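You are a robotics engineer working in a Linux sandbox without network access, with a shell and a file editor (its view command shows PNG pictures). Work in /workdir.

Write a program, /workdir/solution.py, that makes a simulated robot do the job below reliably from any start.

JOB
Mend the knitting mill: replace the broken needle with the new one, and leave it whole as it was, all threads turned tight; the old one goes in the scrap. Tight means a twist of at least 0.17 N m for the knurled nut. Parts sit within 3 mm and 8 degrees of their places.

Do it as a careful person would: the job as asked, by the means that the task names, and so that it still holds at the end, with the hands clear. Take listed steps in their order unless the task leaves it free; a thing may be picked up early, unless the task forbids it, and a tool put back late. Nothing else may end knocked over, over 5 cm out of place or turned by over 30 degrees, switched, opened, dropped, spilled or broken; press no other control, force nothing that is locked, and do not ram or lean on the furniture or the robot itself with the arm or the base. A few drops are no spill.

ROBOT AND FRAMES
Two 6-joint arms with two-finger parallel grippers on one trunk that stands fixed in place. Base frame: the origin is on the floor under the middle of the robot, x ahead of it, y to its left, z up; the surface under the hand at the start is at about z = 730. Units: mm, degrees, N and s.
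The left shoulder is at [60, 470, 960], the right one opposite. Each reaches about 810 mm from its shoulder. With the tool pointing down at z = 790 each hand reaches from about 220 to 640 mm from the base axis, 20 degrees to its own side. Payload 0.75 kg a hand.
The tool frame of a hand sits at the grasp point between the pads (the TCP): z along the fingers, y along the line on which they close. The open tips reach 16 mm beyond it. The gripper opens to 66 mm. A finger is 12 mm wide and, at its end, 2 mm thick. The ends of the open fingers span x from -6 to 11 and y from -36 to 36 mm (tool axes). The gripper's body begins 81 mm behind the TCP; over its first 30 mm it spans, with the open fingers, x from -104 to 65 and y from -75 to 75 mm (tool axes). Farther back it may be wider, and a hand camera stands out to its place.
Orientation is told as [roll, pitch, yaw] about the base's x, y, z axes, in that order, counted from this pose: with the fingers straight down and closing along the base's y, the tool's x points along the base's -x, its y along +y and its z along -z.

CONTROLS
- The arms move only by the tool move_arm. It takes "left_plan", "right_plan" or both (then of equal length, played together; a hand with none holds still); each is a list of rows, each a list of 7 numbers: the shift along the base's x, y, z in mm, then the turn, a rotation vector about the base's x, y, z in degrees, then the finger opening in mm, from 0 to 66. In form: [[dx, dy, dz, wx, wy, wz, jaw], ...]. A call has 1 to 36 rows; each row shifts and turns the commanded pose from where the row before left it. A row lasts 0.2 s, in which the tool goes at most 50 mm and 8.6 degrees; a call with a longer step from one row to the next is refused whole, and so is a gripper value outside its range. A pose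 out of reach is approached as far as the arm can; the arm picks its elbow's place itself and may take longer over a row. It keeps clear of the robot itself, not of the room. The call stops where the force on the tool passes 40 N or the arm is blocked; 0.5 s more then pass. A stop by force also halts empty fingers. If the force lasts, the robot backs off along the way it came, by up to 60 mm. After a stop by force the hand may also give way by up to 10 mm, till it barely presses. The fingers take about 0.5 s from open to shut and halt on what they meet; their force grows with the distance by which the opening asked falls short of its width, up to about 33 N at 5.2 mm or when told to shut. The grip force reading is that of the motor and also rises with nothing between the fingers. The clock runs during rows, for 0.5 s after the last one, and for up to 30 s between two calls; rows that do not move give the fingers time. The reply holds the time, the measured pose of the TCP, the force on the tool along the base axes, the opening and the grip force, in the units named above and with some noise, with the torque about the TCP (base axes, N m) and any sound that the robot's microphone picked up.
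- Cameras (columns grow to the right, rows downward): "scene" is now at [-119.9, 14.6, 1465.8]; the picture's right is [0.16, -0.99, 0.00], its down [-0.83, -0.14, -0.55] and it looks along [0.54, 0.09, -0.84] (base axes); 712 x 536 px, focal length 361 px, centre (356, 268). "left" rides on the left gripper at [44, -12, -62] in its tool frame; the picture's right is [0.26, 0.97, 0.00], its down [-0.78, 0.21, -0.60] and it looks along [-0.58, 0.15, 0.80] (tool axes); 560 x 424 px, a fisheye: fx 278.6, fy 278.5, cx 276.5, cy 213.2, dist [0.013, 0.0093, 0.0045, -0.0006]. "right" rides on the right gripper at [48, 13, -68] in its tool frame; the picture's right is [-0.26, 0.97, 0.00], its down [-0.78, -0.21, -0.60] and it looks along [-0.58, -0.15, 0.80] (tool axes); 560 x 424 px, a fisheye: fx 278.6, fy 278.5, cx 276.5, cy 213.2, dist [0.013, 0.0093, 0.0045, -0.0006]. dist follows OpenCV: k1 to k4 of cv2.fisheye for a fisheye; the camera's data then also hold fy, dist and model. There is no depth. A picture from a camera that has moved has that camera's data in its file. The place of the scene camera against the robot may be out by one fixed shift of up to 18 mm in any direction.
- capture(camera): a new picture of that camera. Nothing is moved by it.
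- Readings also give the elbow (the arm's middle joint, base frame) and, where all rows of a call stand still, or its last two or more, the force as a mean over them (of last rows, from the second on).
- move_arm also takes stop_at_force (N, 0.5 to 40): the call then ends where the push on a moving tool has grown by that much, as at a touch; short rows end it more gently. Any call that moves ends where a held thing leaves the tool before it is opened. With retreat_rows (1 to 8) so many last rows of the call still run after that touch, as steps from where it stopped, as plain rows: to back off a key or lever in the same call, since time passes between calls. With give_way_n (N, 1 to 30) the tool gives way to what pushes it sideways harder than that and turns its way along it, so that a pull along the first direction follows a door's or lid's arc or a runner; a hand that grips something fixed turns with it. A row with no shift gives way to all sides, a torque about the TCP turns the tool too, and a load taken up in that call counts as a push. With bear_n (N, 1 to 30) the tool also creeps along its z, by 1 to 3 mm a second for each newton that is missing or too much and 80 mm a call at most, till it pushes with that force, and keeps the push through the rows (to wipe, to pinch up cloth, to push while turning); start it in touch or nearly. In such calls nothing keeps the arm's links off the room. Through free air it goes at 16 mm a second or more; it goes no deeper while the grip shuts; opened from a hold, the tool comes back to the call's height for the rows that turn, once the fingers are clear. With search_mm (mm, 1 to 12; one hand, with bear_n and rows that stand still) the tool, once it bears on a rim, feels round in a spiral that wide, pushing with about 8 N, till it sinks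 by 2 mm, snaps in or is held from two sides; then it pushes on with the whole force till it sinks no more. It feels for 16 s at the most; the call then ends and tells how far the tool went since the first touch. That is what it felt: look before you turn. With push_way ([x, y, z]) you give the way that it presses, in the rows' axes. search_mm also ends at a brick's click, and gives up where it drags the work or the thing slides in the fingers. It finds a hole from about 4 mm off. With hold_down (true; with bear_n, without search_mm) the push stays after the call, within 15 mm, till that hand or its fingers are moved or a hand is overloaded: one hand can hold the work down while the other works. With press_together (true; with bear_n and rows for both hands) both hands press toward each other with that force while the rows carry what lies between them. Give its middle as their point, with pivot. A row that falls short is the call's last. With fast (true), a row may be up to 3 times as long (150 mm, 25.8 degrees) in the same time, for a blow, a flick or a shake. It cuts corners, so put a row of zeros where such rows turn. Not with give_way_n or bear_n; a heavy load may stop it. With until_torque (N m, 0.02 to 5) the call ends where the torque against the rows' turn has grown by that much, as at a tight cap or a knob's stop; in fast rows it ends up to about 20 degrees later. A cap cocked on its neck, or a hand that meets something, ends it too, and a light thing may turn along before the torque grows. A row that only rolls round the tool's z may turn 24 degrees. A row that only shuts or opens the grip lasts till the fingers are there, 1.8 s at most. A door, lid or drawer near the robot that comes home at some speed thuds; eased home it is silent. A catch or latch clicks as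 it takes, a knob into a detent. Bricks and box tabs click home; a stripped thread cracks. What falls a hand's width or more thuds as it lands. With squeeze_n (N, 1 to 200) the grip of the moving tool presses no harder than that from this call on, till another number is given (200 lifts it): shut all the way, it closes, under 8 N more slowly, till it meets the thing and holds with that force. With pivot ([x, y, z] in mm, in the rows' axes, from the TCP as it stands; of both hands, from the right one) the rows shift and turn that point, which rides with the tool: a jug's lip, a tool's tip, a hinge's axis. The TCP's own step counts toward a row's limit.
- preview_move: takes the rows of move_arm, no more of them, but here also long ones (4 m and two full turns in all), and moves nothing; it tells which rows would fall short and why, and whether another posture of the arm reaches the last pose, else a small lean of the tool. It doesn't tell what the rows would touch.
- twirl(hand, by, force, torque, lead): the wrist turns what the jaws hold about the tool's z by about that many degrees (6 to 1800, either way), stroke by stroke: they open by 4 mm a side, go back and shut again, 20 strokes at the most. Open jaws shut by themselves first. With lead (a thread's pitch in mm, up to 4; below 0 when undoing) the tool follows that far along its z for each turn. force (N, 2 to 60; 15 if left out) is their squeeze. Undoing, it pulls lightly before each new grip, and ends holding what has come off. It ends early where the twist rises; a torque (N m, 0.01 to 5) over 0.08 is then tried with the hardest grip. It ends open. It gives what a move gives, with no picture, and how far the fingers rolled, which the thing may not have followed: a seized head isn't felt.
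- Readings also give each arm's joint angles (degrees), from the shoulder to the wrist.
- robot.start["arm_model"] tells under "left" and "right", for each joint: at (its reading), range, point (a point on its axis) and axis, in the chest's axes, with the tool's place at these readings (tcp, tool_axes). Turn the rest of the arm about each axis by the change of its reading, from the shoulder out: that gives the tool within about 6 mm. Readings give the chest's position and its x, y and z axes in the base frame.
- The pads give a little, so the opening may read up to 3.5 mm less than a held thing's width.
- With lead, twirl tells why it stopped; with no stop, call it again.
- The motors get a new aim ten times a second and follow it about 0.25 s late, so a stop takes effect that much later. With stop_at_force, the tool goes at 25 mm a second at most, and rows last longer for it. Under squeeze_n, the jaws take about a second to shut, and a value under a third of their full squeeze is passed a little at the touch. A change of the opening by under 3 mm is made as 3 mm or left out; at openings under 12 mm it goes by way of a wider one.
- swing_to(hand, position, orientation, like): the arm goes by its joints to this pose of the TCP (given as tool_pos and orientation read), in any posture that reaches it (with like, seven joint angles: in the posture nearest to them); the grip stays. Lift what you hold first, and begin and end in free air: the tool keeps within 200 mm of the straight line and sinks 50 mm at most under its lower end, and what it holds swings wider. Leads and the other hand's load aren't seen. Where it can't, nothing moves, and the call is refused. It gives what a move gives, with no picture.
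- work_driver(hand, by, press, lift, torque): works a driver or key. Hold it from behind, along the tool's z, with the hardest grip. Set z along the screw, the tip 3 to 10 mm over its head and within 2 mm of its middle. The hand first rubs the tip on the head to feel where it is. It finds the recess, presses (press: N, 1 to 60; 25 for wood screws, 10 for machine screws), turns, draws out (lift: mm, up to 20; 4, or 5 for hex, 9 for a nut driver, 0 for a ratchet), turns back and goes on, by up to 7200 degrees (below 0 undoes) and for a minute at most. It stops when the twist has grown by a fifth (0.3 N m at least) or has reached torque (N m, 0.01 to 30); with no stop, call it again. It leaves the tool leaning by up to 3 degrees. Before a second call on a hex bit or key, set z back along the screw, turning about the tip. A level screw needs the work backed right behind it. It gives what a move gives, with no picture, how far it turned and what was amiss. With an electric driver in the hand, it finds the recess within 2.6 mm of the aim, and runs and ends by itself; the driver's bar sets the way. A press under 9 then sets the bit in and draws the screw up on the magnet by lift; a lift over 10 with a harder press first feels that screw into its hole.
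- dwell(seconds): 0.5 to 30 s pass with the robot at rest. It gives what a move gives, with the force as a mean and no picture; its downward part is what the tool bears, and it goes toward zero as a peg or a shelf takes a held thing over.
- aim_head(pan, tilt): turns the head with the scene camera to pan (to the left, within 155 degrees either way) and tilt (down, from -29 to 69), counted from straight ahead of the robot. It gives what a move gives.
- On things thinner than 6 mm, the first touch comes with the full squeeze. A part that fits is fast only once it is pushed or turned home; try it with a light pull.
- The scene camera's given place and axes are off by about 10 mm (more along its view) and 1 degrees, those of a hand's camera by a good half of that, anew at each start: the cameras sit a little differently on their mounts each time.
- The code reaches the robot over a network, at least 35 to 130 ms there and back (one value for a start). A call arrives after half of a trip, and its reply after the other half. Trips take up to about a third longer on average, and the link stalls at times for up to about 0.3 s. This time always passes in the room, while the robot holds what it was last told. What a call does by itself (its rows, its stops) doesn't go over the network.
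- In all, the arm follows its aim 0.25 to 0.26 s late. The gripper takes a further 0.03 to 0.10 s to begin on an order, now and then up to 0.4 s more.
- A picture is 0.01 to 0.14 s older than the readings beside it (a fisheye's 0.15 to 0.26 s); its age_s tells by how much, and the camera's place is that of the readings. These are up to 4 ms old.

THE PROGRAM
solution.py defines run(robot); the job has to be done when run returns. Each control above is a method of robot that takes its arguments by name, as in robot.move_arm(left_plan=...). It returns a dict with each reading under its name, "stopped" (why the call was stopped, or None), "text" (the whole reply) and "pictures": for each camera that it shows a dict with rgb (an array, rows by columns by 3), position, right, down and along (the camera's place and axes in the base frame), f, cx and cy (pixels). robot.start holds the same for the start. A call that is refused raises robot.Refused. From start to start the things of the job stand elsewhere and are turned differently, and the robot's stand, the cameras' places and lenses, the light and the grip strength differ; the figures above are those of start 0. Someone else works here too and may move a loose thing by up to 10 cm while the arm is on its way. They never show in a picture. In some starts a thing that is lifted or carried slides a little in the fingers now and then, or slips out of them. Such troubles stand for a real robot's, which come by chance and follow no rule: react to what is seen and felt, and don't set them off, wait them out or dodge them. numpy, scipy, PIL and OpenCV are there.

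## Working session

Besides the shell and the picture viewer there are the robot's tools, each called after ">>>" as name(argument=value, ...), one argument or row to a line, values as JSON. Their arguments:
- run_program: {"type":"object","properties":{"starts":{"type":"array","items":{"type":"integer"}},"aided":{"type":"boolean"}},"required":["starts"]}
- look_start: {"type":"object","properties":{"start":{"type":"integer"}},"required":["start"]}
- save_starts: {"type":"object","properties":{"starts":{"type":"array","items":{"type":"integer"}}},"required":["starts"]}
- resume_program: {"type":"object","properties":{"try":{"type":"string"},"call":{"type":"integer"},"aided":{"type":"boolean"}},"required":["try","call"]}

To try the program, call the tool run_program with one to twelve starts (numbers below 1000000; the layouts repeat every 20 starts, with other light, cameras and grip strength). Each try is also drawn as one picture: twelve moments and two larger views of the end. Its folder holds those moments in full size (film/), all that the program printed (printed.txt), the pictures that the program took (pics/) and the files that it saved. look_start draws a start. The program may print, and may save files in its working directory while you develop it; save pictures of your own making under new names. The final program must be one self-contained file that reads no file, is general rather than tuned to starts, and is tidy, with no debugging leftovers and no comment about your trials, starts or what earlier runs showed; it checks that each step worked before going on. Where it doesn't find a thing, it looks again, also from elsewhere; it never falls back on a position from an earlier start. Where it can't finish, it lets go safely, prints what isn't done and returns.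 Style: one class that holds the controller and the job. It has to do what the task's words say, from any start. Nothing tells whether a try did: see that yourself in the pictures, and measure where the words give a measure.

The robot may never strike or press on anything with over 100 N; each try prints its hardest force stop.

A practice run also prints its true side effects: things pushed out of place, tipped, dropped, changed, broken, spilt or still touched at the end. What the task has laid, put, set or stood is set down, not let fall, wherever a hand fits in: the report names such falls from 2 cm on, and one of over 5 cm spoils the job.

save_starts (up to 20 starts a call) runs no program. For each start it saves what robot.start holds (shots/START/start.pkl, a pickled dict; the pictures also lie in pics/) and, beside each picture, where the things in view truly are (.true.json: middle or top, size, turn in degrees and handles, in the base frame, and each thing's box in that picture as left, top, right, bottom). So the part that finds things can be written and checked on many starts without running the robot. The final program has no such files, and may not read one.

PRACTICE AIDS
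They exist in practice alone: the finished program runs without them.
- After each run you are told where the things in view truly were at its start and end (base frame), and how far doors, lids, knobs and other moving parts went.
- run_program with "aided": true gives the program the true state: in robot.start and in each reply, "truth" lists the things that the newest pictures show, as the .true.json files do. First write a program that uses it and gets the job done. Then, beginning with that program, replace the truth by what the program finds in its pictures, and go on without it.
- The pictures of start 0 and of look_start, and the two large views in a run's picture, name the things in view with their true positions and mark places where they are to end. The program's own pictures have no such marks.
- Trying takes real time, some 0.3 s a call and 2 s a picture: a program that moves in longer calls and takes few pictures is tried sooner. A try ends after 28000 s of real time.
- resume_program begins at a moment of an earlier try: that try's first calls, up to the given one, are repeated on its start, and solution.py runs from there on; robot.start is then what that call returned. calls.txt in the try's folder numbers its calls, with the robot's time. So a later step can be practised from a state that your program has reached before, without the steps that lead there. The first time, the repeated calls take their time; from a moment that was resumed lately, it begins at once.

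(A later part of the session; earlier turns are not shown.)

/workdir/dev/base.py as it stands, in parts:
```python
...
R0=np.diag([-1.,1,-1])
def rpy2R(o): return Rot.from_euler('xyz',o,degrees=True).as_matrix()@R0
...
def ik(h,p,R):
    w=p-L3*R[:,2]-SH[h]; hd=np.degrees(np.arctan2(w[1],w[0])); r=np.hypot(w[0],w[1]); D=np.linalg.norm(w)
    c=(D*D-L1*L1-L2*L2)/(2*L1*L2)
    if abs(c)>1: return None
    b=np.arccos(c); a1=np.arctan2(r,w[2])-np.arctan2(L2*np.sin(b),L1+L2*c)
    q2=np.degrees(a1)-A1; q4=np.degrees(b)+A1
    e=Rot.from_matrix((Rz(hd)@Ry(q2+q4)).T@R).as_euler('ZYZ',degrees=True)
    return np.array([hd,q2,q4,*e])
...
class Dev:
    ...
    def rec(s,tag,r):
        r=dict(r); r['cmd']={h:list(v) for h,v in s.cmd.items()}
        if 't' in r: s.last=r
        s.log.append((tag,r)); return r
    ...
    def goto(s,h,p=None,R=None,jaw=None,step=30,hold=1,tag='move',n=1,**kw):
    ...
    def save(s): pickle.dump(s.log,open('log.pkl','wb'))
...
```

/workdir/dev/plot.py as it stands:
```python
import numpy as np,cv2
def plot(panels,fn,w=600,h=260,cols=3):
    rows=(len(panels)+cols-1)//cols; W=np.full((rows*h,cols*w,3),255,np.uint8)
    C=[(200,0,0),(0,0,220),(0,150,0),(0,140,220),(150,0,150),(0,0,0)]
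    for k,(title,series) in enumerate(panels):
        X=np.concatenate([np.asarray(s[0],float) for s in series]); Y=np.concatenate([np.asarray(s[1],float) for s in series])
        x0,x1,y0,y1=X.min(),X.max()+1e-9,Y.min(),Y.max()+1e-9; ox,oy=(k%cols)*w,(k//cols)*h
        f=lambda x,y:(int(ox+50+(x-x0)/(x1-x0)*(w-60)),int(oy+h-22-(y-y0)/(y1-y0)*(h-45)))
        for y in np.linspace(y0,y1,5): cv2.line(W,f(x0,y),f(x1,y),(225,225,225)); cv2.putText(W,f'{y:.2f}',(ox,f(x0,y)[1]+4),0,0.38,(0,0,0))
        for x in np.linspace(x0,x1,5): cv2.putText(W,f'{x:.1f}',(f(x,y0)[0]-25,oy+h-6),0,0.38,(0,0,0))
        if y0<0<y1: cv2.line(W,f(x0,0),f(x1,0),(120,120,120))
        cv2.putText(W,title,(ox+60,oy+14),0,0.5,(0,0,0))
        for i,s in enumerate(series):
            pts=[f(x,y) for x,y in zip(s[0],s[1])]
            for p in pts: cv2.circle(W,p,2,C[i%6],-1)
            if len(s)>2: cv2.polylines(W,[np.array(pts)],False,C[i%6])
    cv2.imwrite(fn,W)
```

>>> run_program(
  starts=[0],
)

```text
start 0: the program ran to its end; ended at 89 s after 65 calls; force stops 0; side effects: none; picture: runs/006_start0/film.png
truly, at the start (base frame, mm): knitting mill middle [319.0, 18.0, 779.0], turned -95.0 degrees; needle middle [311.0, -35.0, 816.0], turned -95.0 degrees; needle middle [339.0, -30.0, 816.0], turned -65.0 degrees; needle middle [360.0, -12.0, 816.0], turned -35.0 degrees; needle middle [369.0, 14.0, 816.0], turned -5.0 degrees; needle middle [364.0, 42.0, 816.0], turned 25.0 degrees; needle middle [346.0, 63.0, 816.0], turned 55.0 degrees; needle middle [320.0, 72.0, 816.0], turned 85.0 degrees; needle middle [292.0, 67.0, 816.0], turned 115.0 degrees; needle middle [473.0, -269.0, 774.0], turned -82.0 degrees; needle middle [262.0, 23.0, 816.0],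 turned 175.0 degrees; needle middle [267.0, -5.0, 816.0], turned -155.0 degrees; needle middle [285.0, -26.0, 816.0], turned -125.0 degrees; needle ring middle [315.0, 19.0, 828.0], turned -95.0 degrees; yarn guide middle [397.0, 12.0, 825.0], turned -95.0 degrees; knurled nut middle [323.0, 112.0, 830.0], turned -95.0 degrees
truly, at the end (base frame, mm): knitting mill middle [319.0, 18.0, 779.0], turned -95.0 degrees; needle middle [311.0, -35.0, 816.0], turned -95.0 degrees; needle middle [339.0, -30.0, 816.0], turned -65.0 degrees; needle middle [360.0, -12.0, 816.0], turned -35.0 degrees; needle middle [369.0, 14.0, 816.0], turned -5.0 degrees; needle middle [364.0, 42.0, 816.0], turned 25.0 degrees; needle middle [346.0, 63.0, 816.0], turned 55.0 degrees; needle middle [320.0, 72.0, 816.0], turned 85.0 degrees; needle middle [292.0, 67.0, 816.0], turned 115.0 degrees; needle middle [473.0, -269.0, 774.0], turned -82.0 degrees; needle middle [262.0, 23.0, 816.0], turned 175.0 degrees; needle middle [267.0, -5.0, 816.0], turned -155.0 degrees; needle middle [285.0, -26.0, 816.0], turned -125.0 degrees; needle ring middle [315.0, 19.0, 828.0], turned -95.0 degrees; yarn guide middle [397.0, 12.0, 825.0], turned -95.0 degrees; knurled nut middle [323.0, 112.0, 830.0], turned -95.0 degrees
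```

```bash
cd /workdir && cat > dev/id5.py <<'EOF'
import sys; sys.path.insert(0,'dev')
from base import *
from plot import plot
np.set_printoptions(precision=2,suppress=True,linewidth=200)
log=pickle.load(open(f'runs/006_start0/log.pkl','rb')); h='right'; C=[];M=[]
for k,(tag,r) in enumerate(log[1:]):
    qc=ik(h,*r['cmd'][h][:2]); qm=ik(h,np.array(r[h+'_tool_pos']),rpy2R(r[h+'_orientation']))
    if tag!='s': print(tag,r['t'],r[h+'_tool_pos'],r[h+'_orientation'],qc-qm,r[h+'_contact_force'])
    if tag in's' or k==9: C.append(qc);M.append(qm)
C=np.array(C);M=np.array(M); print(C[0])
plot([(f'j{j}',[(range(len(C)),C[:,j],1),(range(len(C)),M[:,j],1)]) for j in range(6)],'tmp/a.png')
EOF
python dev/id5.py
```

```text
swing 2.8 [378.7, -103.6, 953.1] [-0.7, 0.4, 0.1] [ 0.1  -0.04 -1.28  0.16  0.52  0.18] [-11.5, -14.9, -5.5]
z 3.9 [390.2, -99.5, 918.3] [-0.4, 0.1, -0.2] [-0.1  -0.45  0.44  0.19 -0.35 -0.34] [2.8, 4.1, 4.9]
dw 5.0 [390.4, -99.4, 918.0] [-0.4, 0.1, -0.2] [-0.09 -0.51  0.48  0.19 -0.33 -0.33] [3.0, 3.9, 5.7]
dw 6.1 [390.4, -99.4, 918.0] [-0.4, 0.1, -0.2] [-0.09 -0.51  0.48  0.19 -0.33 -0.33] [3.4, 3.6, 5.8]
dw 7.3 [390.4, -99.4, 918.0] [-0.4, 0.1, -0.2] [-0.09 -0.51  0.48  0.19 -0.33 -0.33] [2.6, 3.8, 5.8]
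dw 8.4 [390.4, -99.4, 918.0] [-0.4, 0.1, -0.2] [-0.09 -0.51  0.48  0.19 -0.33 -0.33] [3.0, 3.8, 5.6]
z 9.2 [390.4, -99.4, 918.0] [-0.4, 0.1, -0.2] [-0.09 -0.51  0.48  0.19 -0.33 -0.33] [2.2, 3.8, 7.3]
z 10.1 [390.4, -99.4, 918.0] [-0.4, 0.1, -0.2] [-0.09 -0.51  0.48  0.19 -0.33 -0.33] [2.1, 3.8, 5.8]
z 10.9 [390.4, -99.4, 918.0] [-0.4, 0.1, -0.2] [-0.09 -0.51  0.48  0.19 -0.33 -0.33] [2.7, 3.8, 5.9]
z 11.7 [390.4, -99.4, 918.0] [-0.4, 0.1, -0.2] [-0.09 -0.51  0.48  0.19 -0.33 -0.33] [2.5, 4.8, 6.6]
d 70.7 [387.9, -101.2, 896.2] [-1.8, 1.7, -0.2] [-0.06 -2.45  0.06 -0.08 -0.09 -0.21] [12.8, 13.7, -0.5]
d 72.2 [388.4, -101.0, 895.1] [-1.6, 1.5, -0.2] [-0.04 -2.25  0.11 -0.07 -0.05 -0.2 ] [12.5, 15.0, 0.4]
d 73.6 [388.7, -100.6, 894.4] [-1.4, 1.4, -0.2] [-0.02 -2.08  0.28 -0.12 -0.17 -0.17] [11.1, 13.4, 0.5]
d 75.0 [388.9, -100.5, 893.2] [-1.3, 1.3, -0.2] [-0.01 -1.94  0.38 -0.12 -0.28 -0.17] [9.8, 12.6, 0.6]
d 76.5 [388.7, -100.5, 890.9] [-1.2, 1.2, -0.2] [-0.03 -1.78  0.26 -0.11 -0.17 -0.19] [10.8, 12.4, 2.3]
d 77.9 [388.8, -100.5, 888.9] [-1.1, 1.1, -0.2] [-0.03 -1.65  0.23 -0.1  -0.13 -0.19] [10.0, 11.0, 3.2]
d 79.3 [388.6, -100.7, 887.5] [-1.1, 1.0, -0.2] [-0.06 -1.46  0.22 -0.02 -0.25 -0.24] [9.0, 10.9, 2.6]
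d 80.8 [388.5, -100.6, 885.6] [-0.9, 0.9, -0.2] [-0.05 -1.25  0.08 -0.08 -0.1  -0.22] [6.8, 9.9, 2.7]
d 82.2 [388.8, -100.3, 884.3] [-0.8, 0.8, -0.2] [-0.05 -1.14  0.23 -0.07 -0.22 -0.22] [6.2, 4.9, 2.0]
d 83.7 [388.5, -100.7, 882.7] [-0.7, 0.8, -0.2] [-0.02 -0.9   0.1  -0.14 -0.25 -0.17] [6.4, 6.9, 2.9]
d 85.1 [389.2, -100.1, 882.1] [-0.5, 0.5, -0.2] [-0.04 -0.69  0.21 -0.05 -0.23 -0.23] [4.2, 5.9, 4.4]
d 86.6 [389.1, -100.2, 880.0] [-0.4, 0.5, -0.2] [-0.02 -0.55  0.16 -0.12 -0.24 -0.18] [4.6, 6.0, 4.6]
d 88.0 [389.6, -99.5, 879.0] [-0.1, 0.2, -0.2] [-0.04 -0.3   0.12 -0.09 -0.03 -0.21] [2.2, 3.8, 5.5]
d 89.4 [389.6, -99.4, 875.9] [-0.2, 0.3, -0.2] [-0.04 -0.42  0.31 -0.1  -0.24 -0.21] [2.7, 4.0, 4.8]
[48.27 30.44 72.77  0.   76.79 48.27]
```

View /workdir/tmp/a.png

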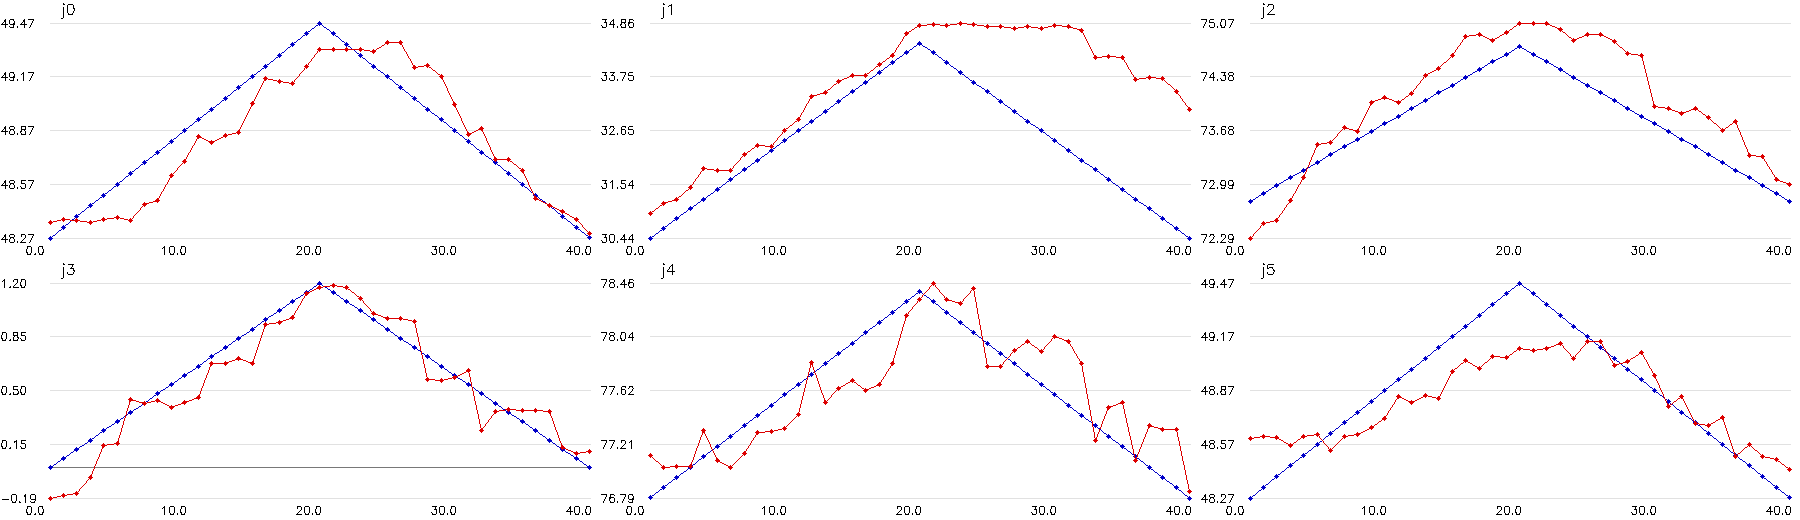

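```bash
cd /workdir && cat dev/base.py > solution.py && cat >> solution.py <<'EOF'
def run(robot):
    d=Dev(robot); h='right'
    d.rec('swing',robot.swing_to(hand='left',position=[300,330,1000],orientation=[0,0,0]))
    d.cmd[h]=[np.array([380,-100,960.]),R0,66.]
    d.rec('swing',robot.swing_to(hand=h,position=[380,-100,960],orientation=[0,0,0]))
    d.goto(h,[390,-100,880],hold=2,tag='z')
    Z=[[0,0,0,0,0,0,66]]
    def rows(tag,rr,**kw): d.rec(tag,robot.move_arm(right_plan=[[float(x) for x in r]+[66] for r in rr]+Z*2,**kw))
    for k in range(8): rows('A',[[0.002*(-1)**k,0,0,0,0,0]])
    for k in range(10): rows('B',[[0.05*(-1)**k,0,0,0,0,0]])
    for k in range(10): rows('C',[[0.3*(-1)**k,0,0,0,0,0]])
    for k in range(10): rows('D',[[0,0,20,0,0,0]]*2+[[0,0,-20,0,0,0]]*2)
    for k in range(10): rows('E',[[0,0,20,0,0,0]]*2+[[0,0,-15,0,0,0]]*2+[[0,0,-1,0,0,0]]*10)
    for k in range(10): rows('F',[[0,0,20,0,0,0]]*2+[[0,0,-20,0,0,0]]*2,stop_at_force=40)
    for k in range(10): rows('G',[[0,0,0,0,0,3*(-1)**k]])
    for k in range(10): rows('H',[[0,0,0,0.1*(-1)**k,0,0]])
    d.save()
EOF
cat > dev/id6.py <<'EOF'
import sys; sys.path.insert(0,'dev')
from base import *
np.set_printoptions(precision=2,suppress=True,linewidth=200)
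log=pickle.load(open(f'runs/{sys.argv[1]}/log.pkl','rb')); h='right'
for k,(tag,r) in enumerate(log[2:]):
    qc=ik(h,*r['cmd'][h][:2]); qm=ik(h,np.array(r[h+'_tool_pos']),rpy2R(r[h+'_orientation']))
    print(tag,r[h+'_tool_pos'],r[h+'_orientation'],qc-qm,r['stopped'] or '')
EOF
```

```text
(no output)
```

>>> run_program(
  starts=[0],
)

```text
start 0: the program ran to its end; ended at 163 s after 81 calls; force stops 0; side effects: none; picture: runs/007_start0/film.png
truly, at the start (base frame, mm): knitting mill middle [319.0, 18.0, 779.0], turned -95.0 degrees; needle middle [311.0, -35.0, 816.0], turned -95.0 degrees; needle middle [339.0, -30.0, 816.0], turned -65.0 degrees; needle middle [360.0, -12.0, 816.0], turned -35.0 degrees; needle middle [369.0, 14.0, 816.0], turned -5.0 degrees; needle middle [364.0, 42.0, 816.0], turned 25.0 degrees; needle middle [346.0, 63.0, 816.0], turned 55.0 degrees; needle middle [320.0, 72.0, 816.0], turned 85.0 degrees; needle middle [292.0, 67.0, 816.0], turned 115.0 degrees; needle middle [473.0, -269.0, 774.0], turned -82.0 degrees; needle middle [262.0, 23.0, 816.0], turned 175.0 degrees; needle middle [267.0, -5.0, 816.0], turned -155.0 degrees; needle middle [285.0, -26.0, 816.0], turned -125.0 degrees; needle ring middle [315.0, 19.0, 828.0], turned -95.0 degrees; yarn guide middle [397.0, 12.0, 825.0], turned -95.0 degrees; knurled nut middle [323.0, 112.0, 830.0], turned -95.0 degrees
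truly, at the end (base frame, mm): knitting mill middle [319.0, 18.0, 779.0], turned -95.0 degrees; needle middle [311.0, -35.0, 816.0], turned -95.0 degrees; needle middle [339.0, -30.0, 816.0], turned -65.0 degrees; needle middle [360.0, -12.0, 816.0], turned -35.0 degrees; needle middle [369.0, 14.0, 816.0], turned -5.0 degrees; needle middle [364.0, 42.0, 816.0], turned 25.0 degrees; needle middle [346.0, 63.0, 816.0], turned 55.0 degrees; needle middle [320.0, 72.0, 816.0], turned 85.0 degrees; needle middle [292.0, 67.0, 816.0], turned 115.0 degrees; needle middle [473.0, -269.0, 774.0], turned -82.0 degrees; needle middle [262.0, 23.0, 816.0], turned 175.0 degrees; needle middle [267.0, -5.0, 816.0], turned -155.0 degrees; needle middle [285.0, -26.0, 816.0], turned -125.0 degrees; needle ring middle [315.0, 19.0, 828.0], turned -95.0 degrees; yarn guide middle [397.0, 12.0, 825.0], turned -95.0 degrees; knurled nut middle [323.0, 112.0, 830.0], turned -95.0 degrees
```

```bash
cd /workdir && python dev/id6.py 007_start0
```

```text
z [390.2, -97.6, 877.3] [-0.4, 0.1, -0.1] [-0.24 -0.81  0.88  0.2  -0.43 -0.41] 
A [390.2, -97.6, 877.3] [-0.4, 0.1, -0.1] [-0.24 -0.81  0.88  0.2  -0.43 -0.41] 
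A [390.2, -97.6, 877.3] [-0.4, 0.1, -0.1] [-0.24 -0.81  0.88  0.2  -0.43 -0.41] 
A [390.2, -97.6, 877.3] [-0.4, 0.1, -0.1] [-0.24 -0.81  0.88  0.2  -0.43 -0.41] 
A [390.2, -97.6, 877.3] [-0.4, 0.1, -0.1] [-0.24 -0.81  0.88  0.2  -0.43 -0.41] 
A [390.2, -97.6, 877.3] [-0.4, 0.1, -0.1] [-0.24 -0.81  0.88  0.2  -0.43 -0.41] 
A [390.2, -97.6, 877.3] [-0.4, 0.1, -0.1] [-0.24 -0.81  0.88  0.2  -0.43 -0.41] 
A [390.2, -97.6, 877.3] [-0.4, 0.1, -0.1] [-0.24 -0.81  0.88  0.2  -0.43 -0.41] 
A [390.2, -97.6, 877.2] [-0.4, 0.1, -0.1] [-0.24 -0.82  0.87  0.2  -0.42 -0.41] 
B [389.6, -99.2, 875.5] [-0.5, 0.2, -0.1] [-0.17 -0.72  0.35  0.19 -0.14 -0.33] 
B [389.2, -100.2, 874.2] [-0.6, 0.3, -0.1] [-0.12 -0.71  0.07  0.18 -0.01 -0.28] 
B [389.2, -100.2, 874.2] [-0.6, 0.3, -0.1] [-0.12 -0.71  0.07  0.18 -0.01 -0.28] 
B [388.3, -101.2, 872.5] [-0.8, 0.5, -0.1] [-0.12 -0.76 -0.18  0.17  0.02 -0.27] 
B [388.3, -101.2, 872.5] [-0.8, 0.5, -0.1] [-0.12 -0.76 -0.18  0.17  0.02 -0.27] 
B [388.3, -101.2, 872.5] [-0.8, 0.5, -0.1] [-0.12 -0.76 -0.18  0.17  0.02 -0.27] 
B [388.3, -101.2, 872.5] [-0.8, 0.5, -0.1] [-0.12 -0.76 -0.18  0.17  0.02 -0.27] 
B [388.3, -101.2, 872.5] [-0.8, 0.5, -0.1] [-0.12 -0.76 -0.18  0.17  0.02 -0.27] 
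B [388.3, -101.2, 872.5] [-0.8, 0.5, -0.1] [-0.12 -0.76 -0.18  0.17  0.02 -0.27] 
B [388.3, -101.2, 872.5] [-0.8, 0.5, -0.1] [-0.12 -0.76 -0.18  0.17  0.02 -0.27] 
C [388.3, -101.2, 872.5] [-0.8, 0.5, -0.1] [-0.12 -0.76 -0.18  0.17  0.02 -0.27] 
C [388.3, -101.2, 872.5] [-0.8, 0.5, -0.1] [-0.12 -0.76 -0.18  0.17  0.02 -0.27] 
C [388.2, -101.3, 872.3] [-0.8, 0.5, -0.1] [-0.12 -0.75 -0.25  0.17  0.07 -0.27] 
C [388.2, -101.3, 872.3] [-0.8, 0.5, -0.1] [-0.12 -0.75 -0.25  0.17  0.07 -0.27] 
C [388.2, -101.3, 872.3] [-0.8, 0.5, -0.1] [-0.12 -0.75 -0.25  0.17  0.07 -0.27] 
C [388.2, -101.3, 872.3] [-0.8, 0.5, -0.1] [-0.12 -0.75 -0.25  0.17  0.07 -0.27] 
C [388.2, -101.3, 872.3] [-0.8, 0.5, -0.1] [-0.12 -0.75 -0.25  0.17  0.07 -0.27] 
C [388.2, -101.3, 872.3] [-0.8, 0.5, -0.1] [-0.12 -0.75 -0.25  0.17  0.07 -0.27] 
C [388.2, -101.3, 872.3] [-0.8, 0.5, -0.1] [-0.12 -0.75 -0.25  0.17  0.07 -0.27] 
C [388.2, -101.3, 872.3] [-0.8, 0.5, -0.1] [-0.12 -0.75 -0.25  0.17  0.07 -0.27] 
D [390.1, -99.1, 875.8] [-0.4, 0.1, -0.1] [-0.14 -0.68  0.35  0.2  -0.03 -0.3 ] 
D [388.1, -100.4, 873.7] [-0.7, 0.4, -0.1] [-0.2  -0.67 -0.1   0.17 -0.02 -0.36] 
D [387.9, -100.6, 874.0] [-0.6, 0.3, -0.1] [-0.21 -0.5  -0.34  0.18  0.19 -0.37] 
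D [388.1, -100.1, 876.7] [-0.5, 0.2, -0.1] [-0.23 -0.31 -0.12  0.19 -0.07 -0.39] 
D [389.9, -98.8, 875.5] [-0.4, 0.1, -0.1] [-0.18 -0.72  0.36  0.2   0.   -0.34] 
D [389.5, -100.0, 873.9] [-0.5, 0.2, -0.1] [-0.12 -0.7  -0.    0.19  0.2  -0.28] 
D [389.7, -101.5, 874.7] [-0.6, 0.3, -0.1] [ 0.02 -0.55 -0.11  0.19  0.01 -0.14] 
D [388.6, -102.9, 872.4] [-0.8, 0.5, -0.1] [ 0.04 -0.57 -0.56  0.17  0.19 -0.12] 
D [388.7, -102.7, 876.4] [-0.7, 0.4, -0.1] [ 0.03 -0.23 -0.34  0.18 -0.23 -0.13] 
D [389.5, -101.7, 878.6] [-0.4, 0.2, -0.1] [ 0.04 -0.08 -0.15  0.12 -0.21 -0.1 ] 
E [390.0, -101.5, 877.2] [-0.4, 0.1, -0.1] [ 0.04 -0.22 -0.18  0.2   0.03 -0.13] 
E [389.7, -101.8, 877.1] [-0.4, 0.1, -0.1] [ 0.04 -0.15 -0.33  0.2   0.11 -0.13] 
E [390.6, -100.7, 877.5] [-0.4, 0.1, -0.1] [ 0.03 -0.4   0.19  0.2  -0.16 -0.14] 
E [388.7, -100.0, 877.0] [-0.5, 0.2, -0.1] [-0.19 -0.38  0.06  0.19 -0.19 -0.35] 
E [390.1, -99.2, 878.2] [-0.4, 0.1, -0.1] [-0.13 -0.5   0.52  0.2  -0.38 -0.3 ] 
E [389.7, -101.2, 875.6] [-0.5, 0.3, -0.1] [ 0.02 -0.48 -0.05  0.11 -0.04 -0.11] 
E [389.3, -101.6, 875.3] [-0.6, 0.4, -0.1] [ 0.02 -0.49 -0.1   0.11 -0.13 -0.11] 
E [389.9, -100.8, 877.6] [-0.5, 0.2, -0.1] [-0.02 -0.38  0.18  0.19 -0.31 -0.18] 
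E [389.0, -101.8, 875.8] [-0.6, 0.4, -0.1] [ 0.01 -0.39 -0.18  0.11 -0.15 -0.12] 
E [389.7, -100.7, 877.4] [-0.5, 0.2, -0.1] [-0.05 -0.38  0.14  0.19 -0.27 -0.21] 
F [389.4, -101.0, 876.0] [-0.5, 0.2, -0.1] [-0.05 -0.4  -0.11  0.19  0.   -0.21] 
F [390.7, -99.3, 876.7] [-0.4, 0.1, -0.1] [-0.07 -0.67  0.51  0.2  -0.2  -0.24] 
F [390.3, -101.3, 878.3] [-0.5, 0.2, -0.1] [ 0.05 -0.31  0.2   0.19 -0.4  -0.11] 
F [389.7, -101.9, 876.4] [-0.4, 0.1, -0.1] [ 0.04 -0.18 -0.41  0.2   0.23 -0.13] 
F [390.1, -100.2, 877.0] [-0.4, 0.1, -0.1] [-0.05 -0.44  0.16  0.2  -0.09 -0.22] 
F [389.6, -100.9, 877.5] [-0.4, 0.2, -0.1] [-0.01 -0.28 -0.01  0.12 -0.14 -0.15] 
F [390.1, -100.4, 877.4] [-0.4, 0.1, -0.1] [-0.04 -0.38  0.14  0.2  -0.13 -0.2 ] 
F [389.2, -101.0, 876.2] [-0.5, 0.2, -0.1] [-0.07 -0.36 -0.14  0.19 -0.01 -0.23] 
F [389.8, -100.3, 875.0] [-0.4, 0.1, -0.1] [-0.07 -0.53 -0.09  0.2   0.25 -0.24] 
F [388.2, -101.8, 875.7] [-0.6, 0.3, -0.1] [-0.09 -0.25 -0.44  0.18  0.04 -0.25] 
G [388.2, -102.0, 875.3] [-0.6, 0.4, 2.7] [-0.06 -0.29 -0.45  0.14  0.03  2.6 ] 
G [388.2, -102.0, 875.3] [-0.6, 0.3, 0.5] [-0.07 -0.24 -0.53  0.19  0.13  0.36] 
G [388.2, -102.0, 875.3] [-0.6, 0.4, 2.9] [-0.06 -0.29 -0.46  0.14  0.03  2.8 ] 
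G [388.2, -102.0, 875.3] [-0.6, 0.3, 0.2] [-0.07 -0.24 -0.53  0.19  0.12  0.06] 
G [388.2, -102.0, 875.3] [-0.6, 0.4, 2.8] [-0.06 -0.29 -0.45  0.14  0.03  2.7 ] 
G [388.2, -102.0, 875.1] [-0.6, 0.4, 0.4] [-0.04 -0.3  -0.46  0.11  0.05  0.32] 
G [388.2, -102.0, 875.0] [-0.6, 0.4, 2.9] [-0.06 -0.31 -0.48  0.14  0.08  2.8 ] 
G [388.2, -102.0, 875.0] [-0.6, 0.4, 0.3] [-0.04 -0.31 -0.47  0.11  0.07  0.22] 
G [388.2, -102.0, 875.0] [-0.6, 0.4, 2.9] [-0.06 -0.31 -0.48  0.14  0.08  2.8 ] 
G [388.2, -102.0, 875.0] [-0.6, 0.4, 0.3] [-0.04 -0.31 -0.47  0.11  0.07  0.22] 
H [388.2, -102.0, 875.0] [-0.6, 0.4, 0.3] [-0.04 -0.31 -0.47  0.11  0.07  0.22] 
H [388.1, -102.2, 873.7] [-0.8, 0.5, 0.3] [-0.06 -0.51 -0.39  0.17 -0.03  0.18] 
H [388.1, -102.2, 873.8] [-0.8, 0.5, 0.3] [-0.06 -0.5  -0.39  0.17 -0.04  0.18] 
H [388.1, -102.2, 873.8] [-0.8, 0.5, 0.3] [-0.06 -0.5  -0.39  0.17 -0.04  0.18] 
H [388.1, -102.2, 873.8] [-0.8, 0.5, 0.3] [-0.06 -0.5  -0.39  0.17 -0.04  0.18] 
H [388.1, -102.2, 873.8] [-0.8, 0.5, 0.3] [-0.06 -0.5  -0.39  0.17 -0.04  0.18] 
H [388.1, -102.2, 873.8] [-0.8, 0.5, 0.3] [-0.06 -0.5  -0.39  0.17 -0.04  0.18] 
H [388.1, -102.2, 873.8] [-0.8, 0.5, 0.3] [-0.06 -0.5  -0.39  0.17 -0.04  0.18] 
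H [388.1, -102.2, 873.8] [-0.8, 0.5, 0.3] [-0.06 -0.5  -0.39  0.17 -0.04  0.18] 
H [388.1, -102.2, 873.6] [-0.8, 0.5, 0.3] [-0.06 -0.51 -0.4   0.17 -0.01  0.18] 
```

```bash
cd /workdir && cat dev/base.py > solution.py && cat >> solution.py <<'EOF'
def run(robot):
    d=Dev(robot); h='right'
    d.rec('swing',robot.swing_to(hand='left',position=[300,330,1000],orientation=[0,0,0]))
    d.cmd[h]=[np.array([340,-100,960.]),R0,66.]
    d.rec('swing',robot.swing_to(hand=h,position=[340,-100,960],orientation=[0,0,0]))
    v=np.array([2.0,0.3,-1.5])
    for tag,n,back in (('1',1,0),('3',3,0),('10',10,0),('30',30,0),('T',1,12)):
        d.goto(h,[330,-100,950],hold=0,tag='z'); d.goto(h,[360,-96,925],hold=2,tag='z')
        for k in range(14):
            d.cmd[h][0]=d.cmd[h][0]+v
            rr=[[*(v/n),0,0,0,66]]*n+[[0.03*(-1)**i,0,0,0,0,0,66] for i in range(back)]+[[0,0,0,0,0,0,66]]*2
            d.rec(tag,robot.move_arm(right_plan=[[float(x) for x in r] for r in rr]))
    d.save()
EOF
cat > dev/id6.py <<'EOF'
import sys; sys.path.insert(0,'dev')
from base import *
from plot import plot
np.set_printoptions(precision=2,suppress=True,linewidth=200)
log=pickle.load(open(f'runs/{sys.argv[1]}/log.pkl','rb')); h='right'; E={}
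for k,(tag,r) in enumerate(log[2:]):
    qc=ik(h,*r['cmd'][h][:2]); qm=ik(h,np.array(r[h+'_tool_pos']),rpy2R(r[h+'_orientation']))
    E.setdefault(tag,[]).append(np.r_[qc-qm,r['cmd'][h][0]-r[h+'_tool_pos']])
E.pop('z')
for t,e in E.items(): e=np.array(e); print(t,e[3:].mean(0),e[3:].std(0))
plot([(n,[(range(len(e)),np.array(e)[:,j],1) for e in E.values()]) for j,n in enumerate('waist sh el roll pitch wr x y z'.split())],'tmp/a.png')
EOF
```

```text
(no output)
```

>>> run_program(
  starts=[0],
)

```text
start 0: the program ran to its end; ended at 248 s after 82 calls; force stops 0; side effects: none; picture: runs/008_start0/film.png
truly, at the start (base frame, mm): knitting mill middle [319.0, 18.0, 779.0], turned -95.0 degrees; needle middle [311.0, -35.0, 816.0], turned -95.0 degrees; needle middle [339.0, -30.0, 816.0], turned -65.0 degrees; needle middle [360.0, -12.0, 816.0], turned -35.0 degrees; needle middle [369.0, 14.0, 816.0], turned -5.0 degrees; needle middle [364.0, 42.0, 816.0], turned 25.0 degrees; needle middle [346.0, 63.0, 816.0], turned 55.0 degrees; needle middle [320.0, 72.0, 816.0], turned 85.0 degrees; needle middle [292.0, 67.0, 816.0], turned 115.0 degrees; needle middle [473.0, -269.0, 774.0], turned -82.0 degrees; needle middle [262.0, 23.0, 816.0], turned 175.0 degrees; needle middle [267.0, -5.0, 816.0], turned -155.0 degrees; needle middle [285.0, -26.0, 816.0], turned -125.0 degrees; needle ring middle [315.0, 19.0, 828.0], turned -95.0 degrees; yarn guide middle [397.0, 12.0, 825.0], turned -95.0 degrees; knurled nut middle [323.0, 112.0, 830.0], turned -95.0 degrees
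truly, at the end (base frame, mm): knitting mill middle [319.0, 18.0, 779.0], turned -95.0 degrees; needle middle [311.0, -35.0, 816.0], turned -95.0 degrees; needle middle [339.0, -30.0, 816.0], turned -65.0 degrees; needle middle [360.0, -12.0, 816.0], turned -35.0 degrees; needle middle [369.0, 14.0, 816.0], turned -5.0 degrees; needle middle [364.0, 42.0, 816.0], turned 25.0 degrees; needle middle [346.0, 63.0, 816.0], turned 55.0 degrees; needle middle [320.0, 72.0, 816.0], turned 85.0 degrees; needle middle [292.0, 67.0, 816.0], turned 115.0 degrees; needle middle [473.0, -269.0, 774.0], turned -82.0 degrees; needle middle [262.0, 23.0, 816.0], turned 175.0 degrees; needle middle [267.0, -5.0, 816.0], turned -155.0 degrees; needle middle [285.0, -26.0, 816.0], turned -125.0 degrees; needle ring middle [315.0, 19.0, 828.0], turned -95.0 degrees; yarn guide middle [397.0, 12.0, 825.0], turned -95.0 degrees; knurled nut middle [323.0, 112.0, 830.0], turned -95.0 degrees
```

```bash
cd /workdir && python dev/id6.py 008_start0
```

```text
1 [-0.22 -0.29 -0.84  0.22 -0.18 -0.26  4.09  3.06  6.63] [0.05 0.09 0.19 0.03 0.15 0.07 0.4  0.62 0.39]
3 [-0.2  -0.52 -0.54  0.22 -0.14 -0.24  3.08  2.12  7.17] [0.05 0.07 0.12 0.03 0.08 0.07 0.49 0.33 0.44]
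10 [ 0.09  0.1  -0.63  0.22 -0.54  0.06  1.98  4.65  2.24] [0.07 0.3  0.19 0.03 0.14 0.09 0.32 1.19 1.79]
30 [ 1.2  -1.17 -0.61  0.22  0.59  1.18 -6.95  8.85 13.13] [0.33 0.6  0.13 0.03 0.49 0.34 3.02 1.07 4.89]
T [  1.76  -2.09  -0.64   0.23   1.4    1.73 -11.65  10.77  21.25] [0.06 0.13 0.2  0.02 0.07 0.05 0.68 0.57 0.65]
```

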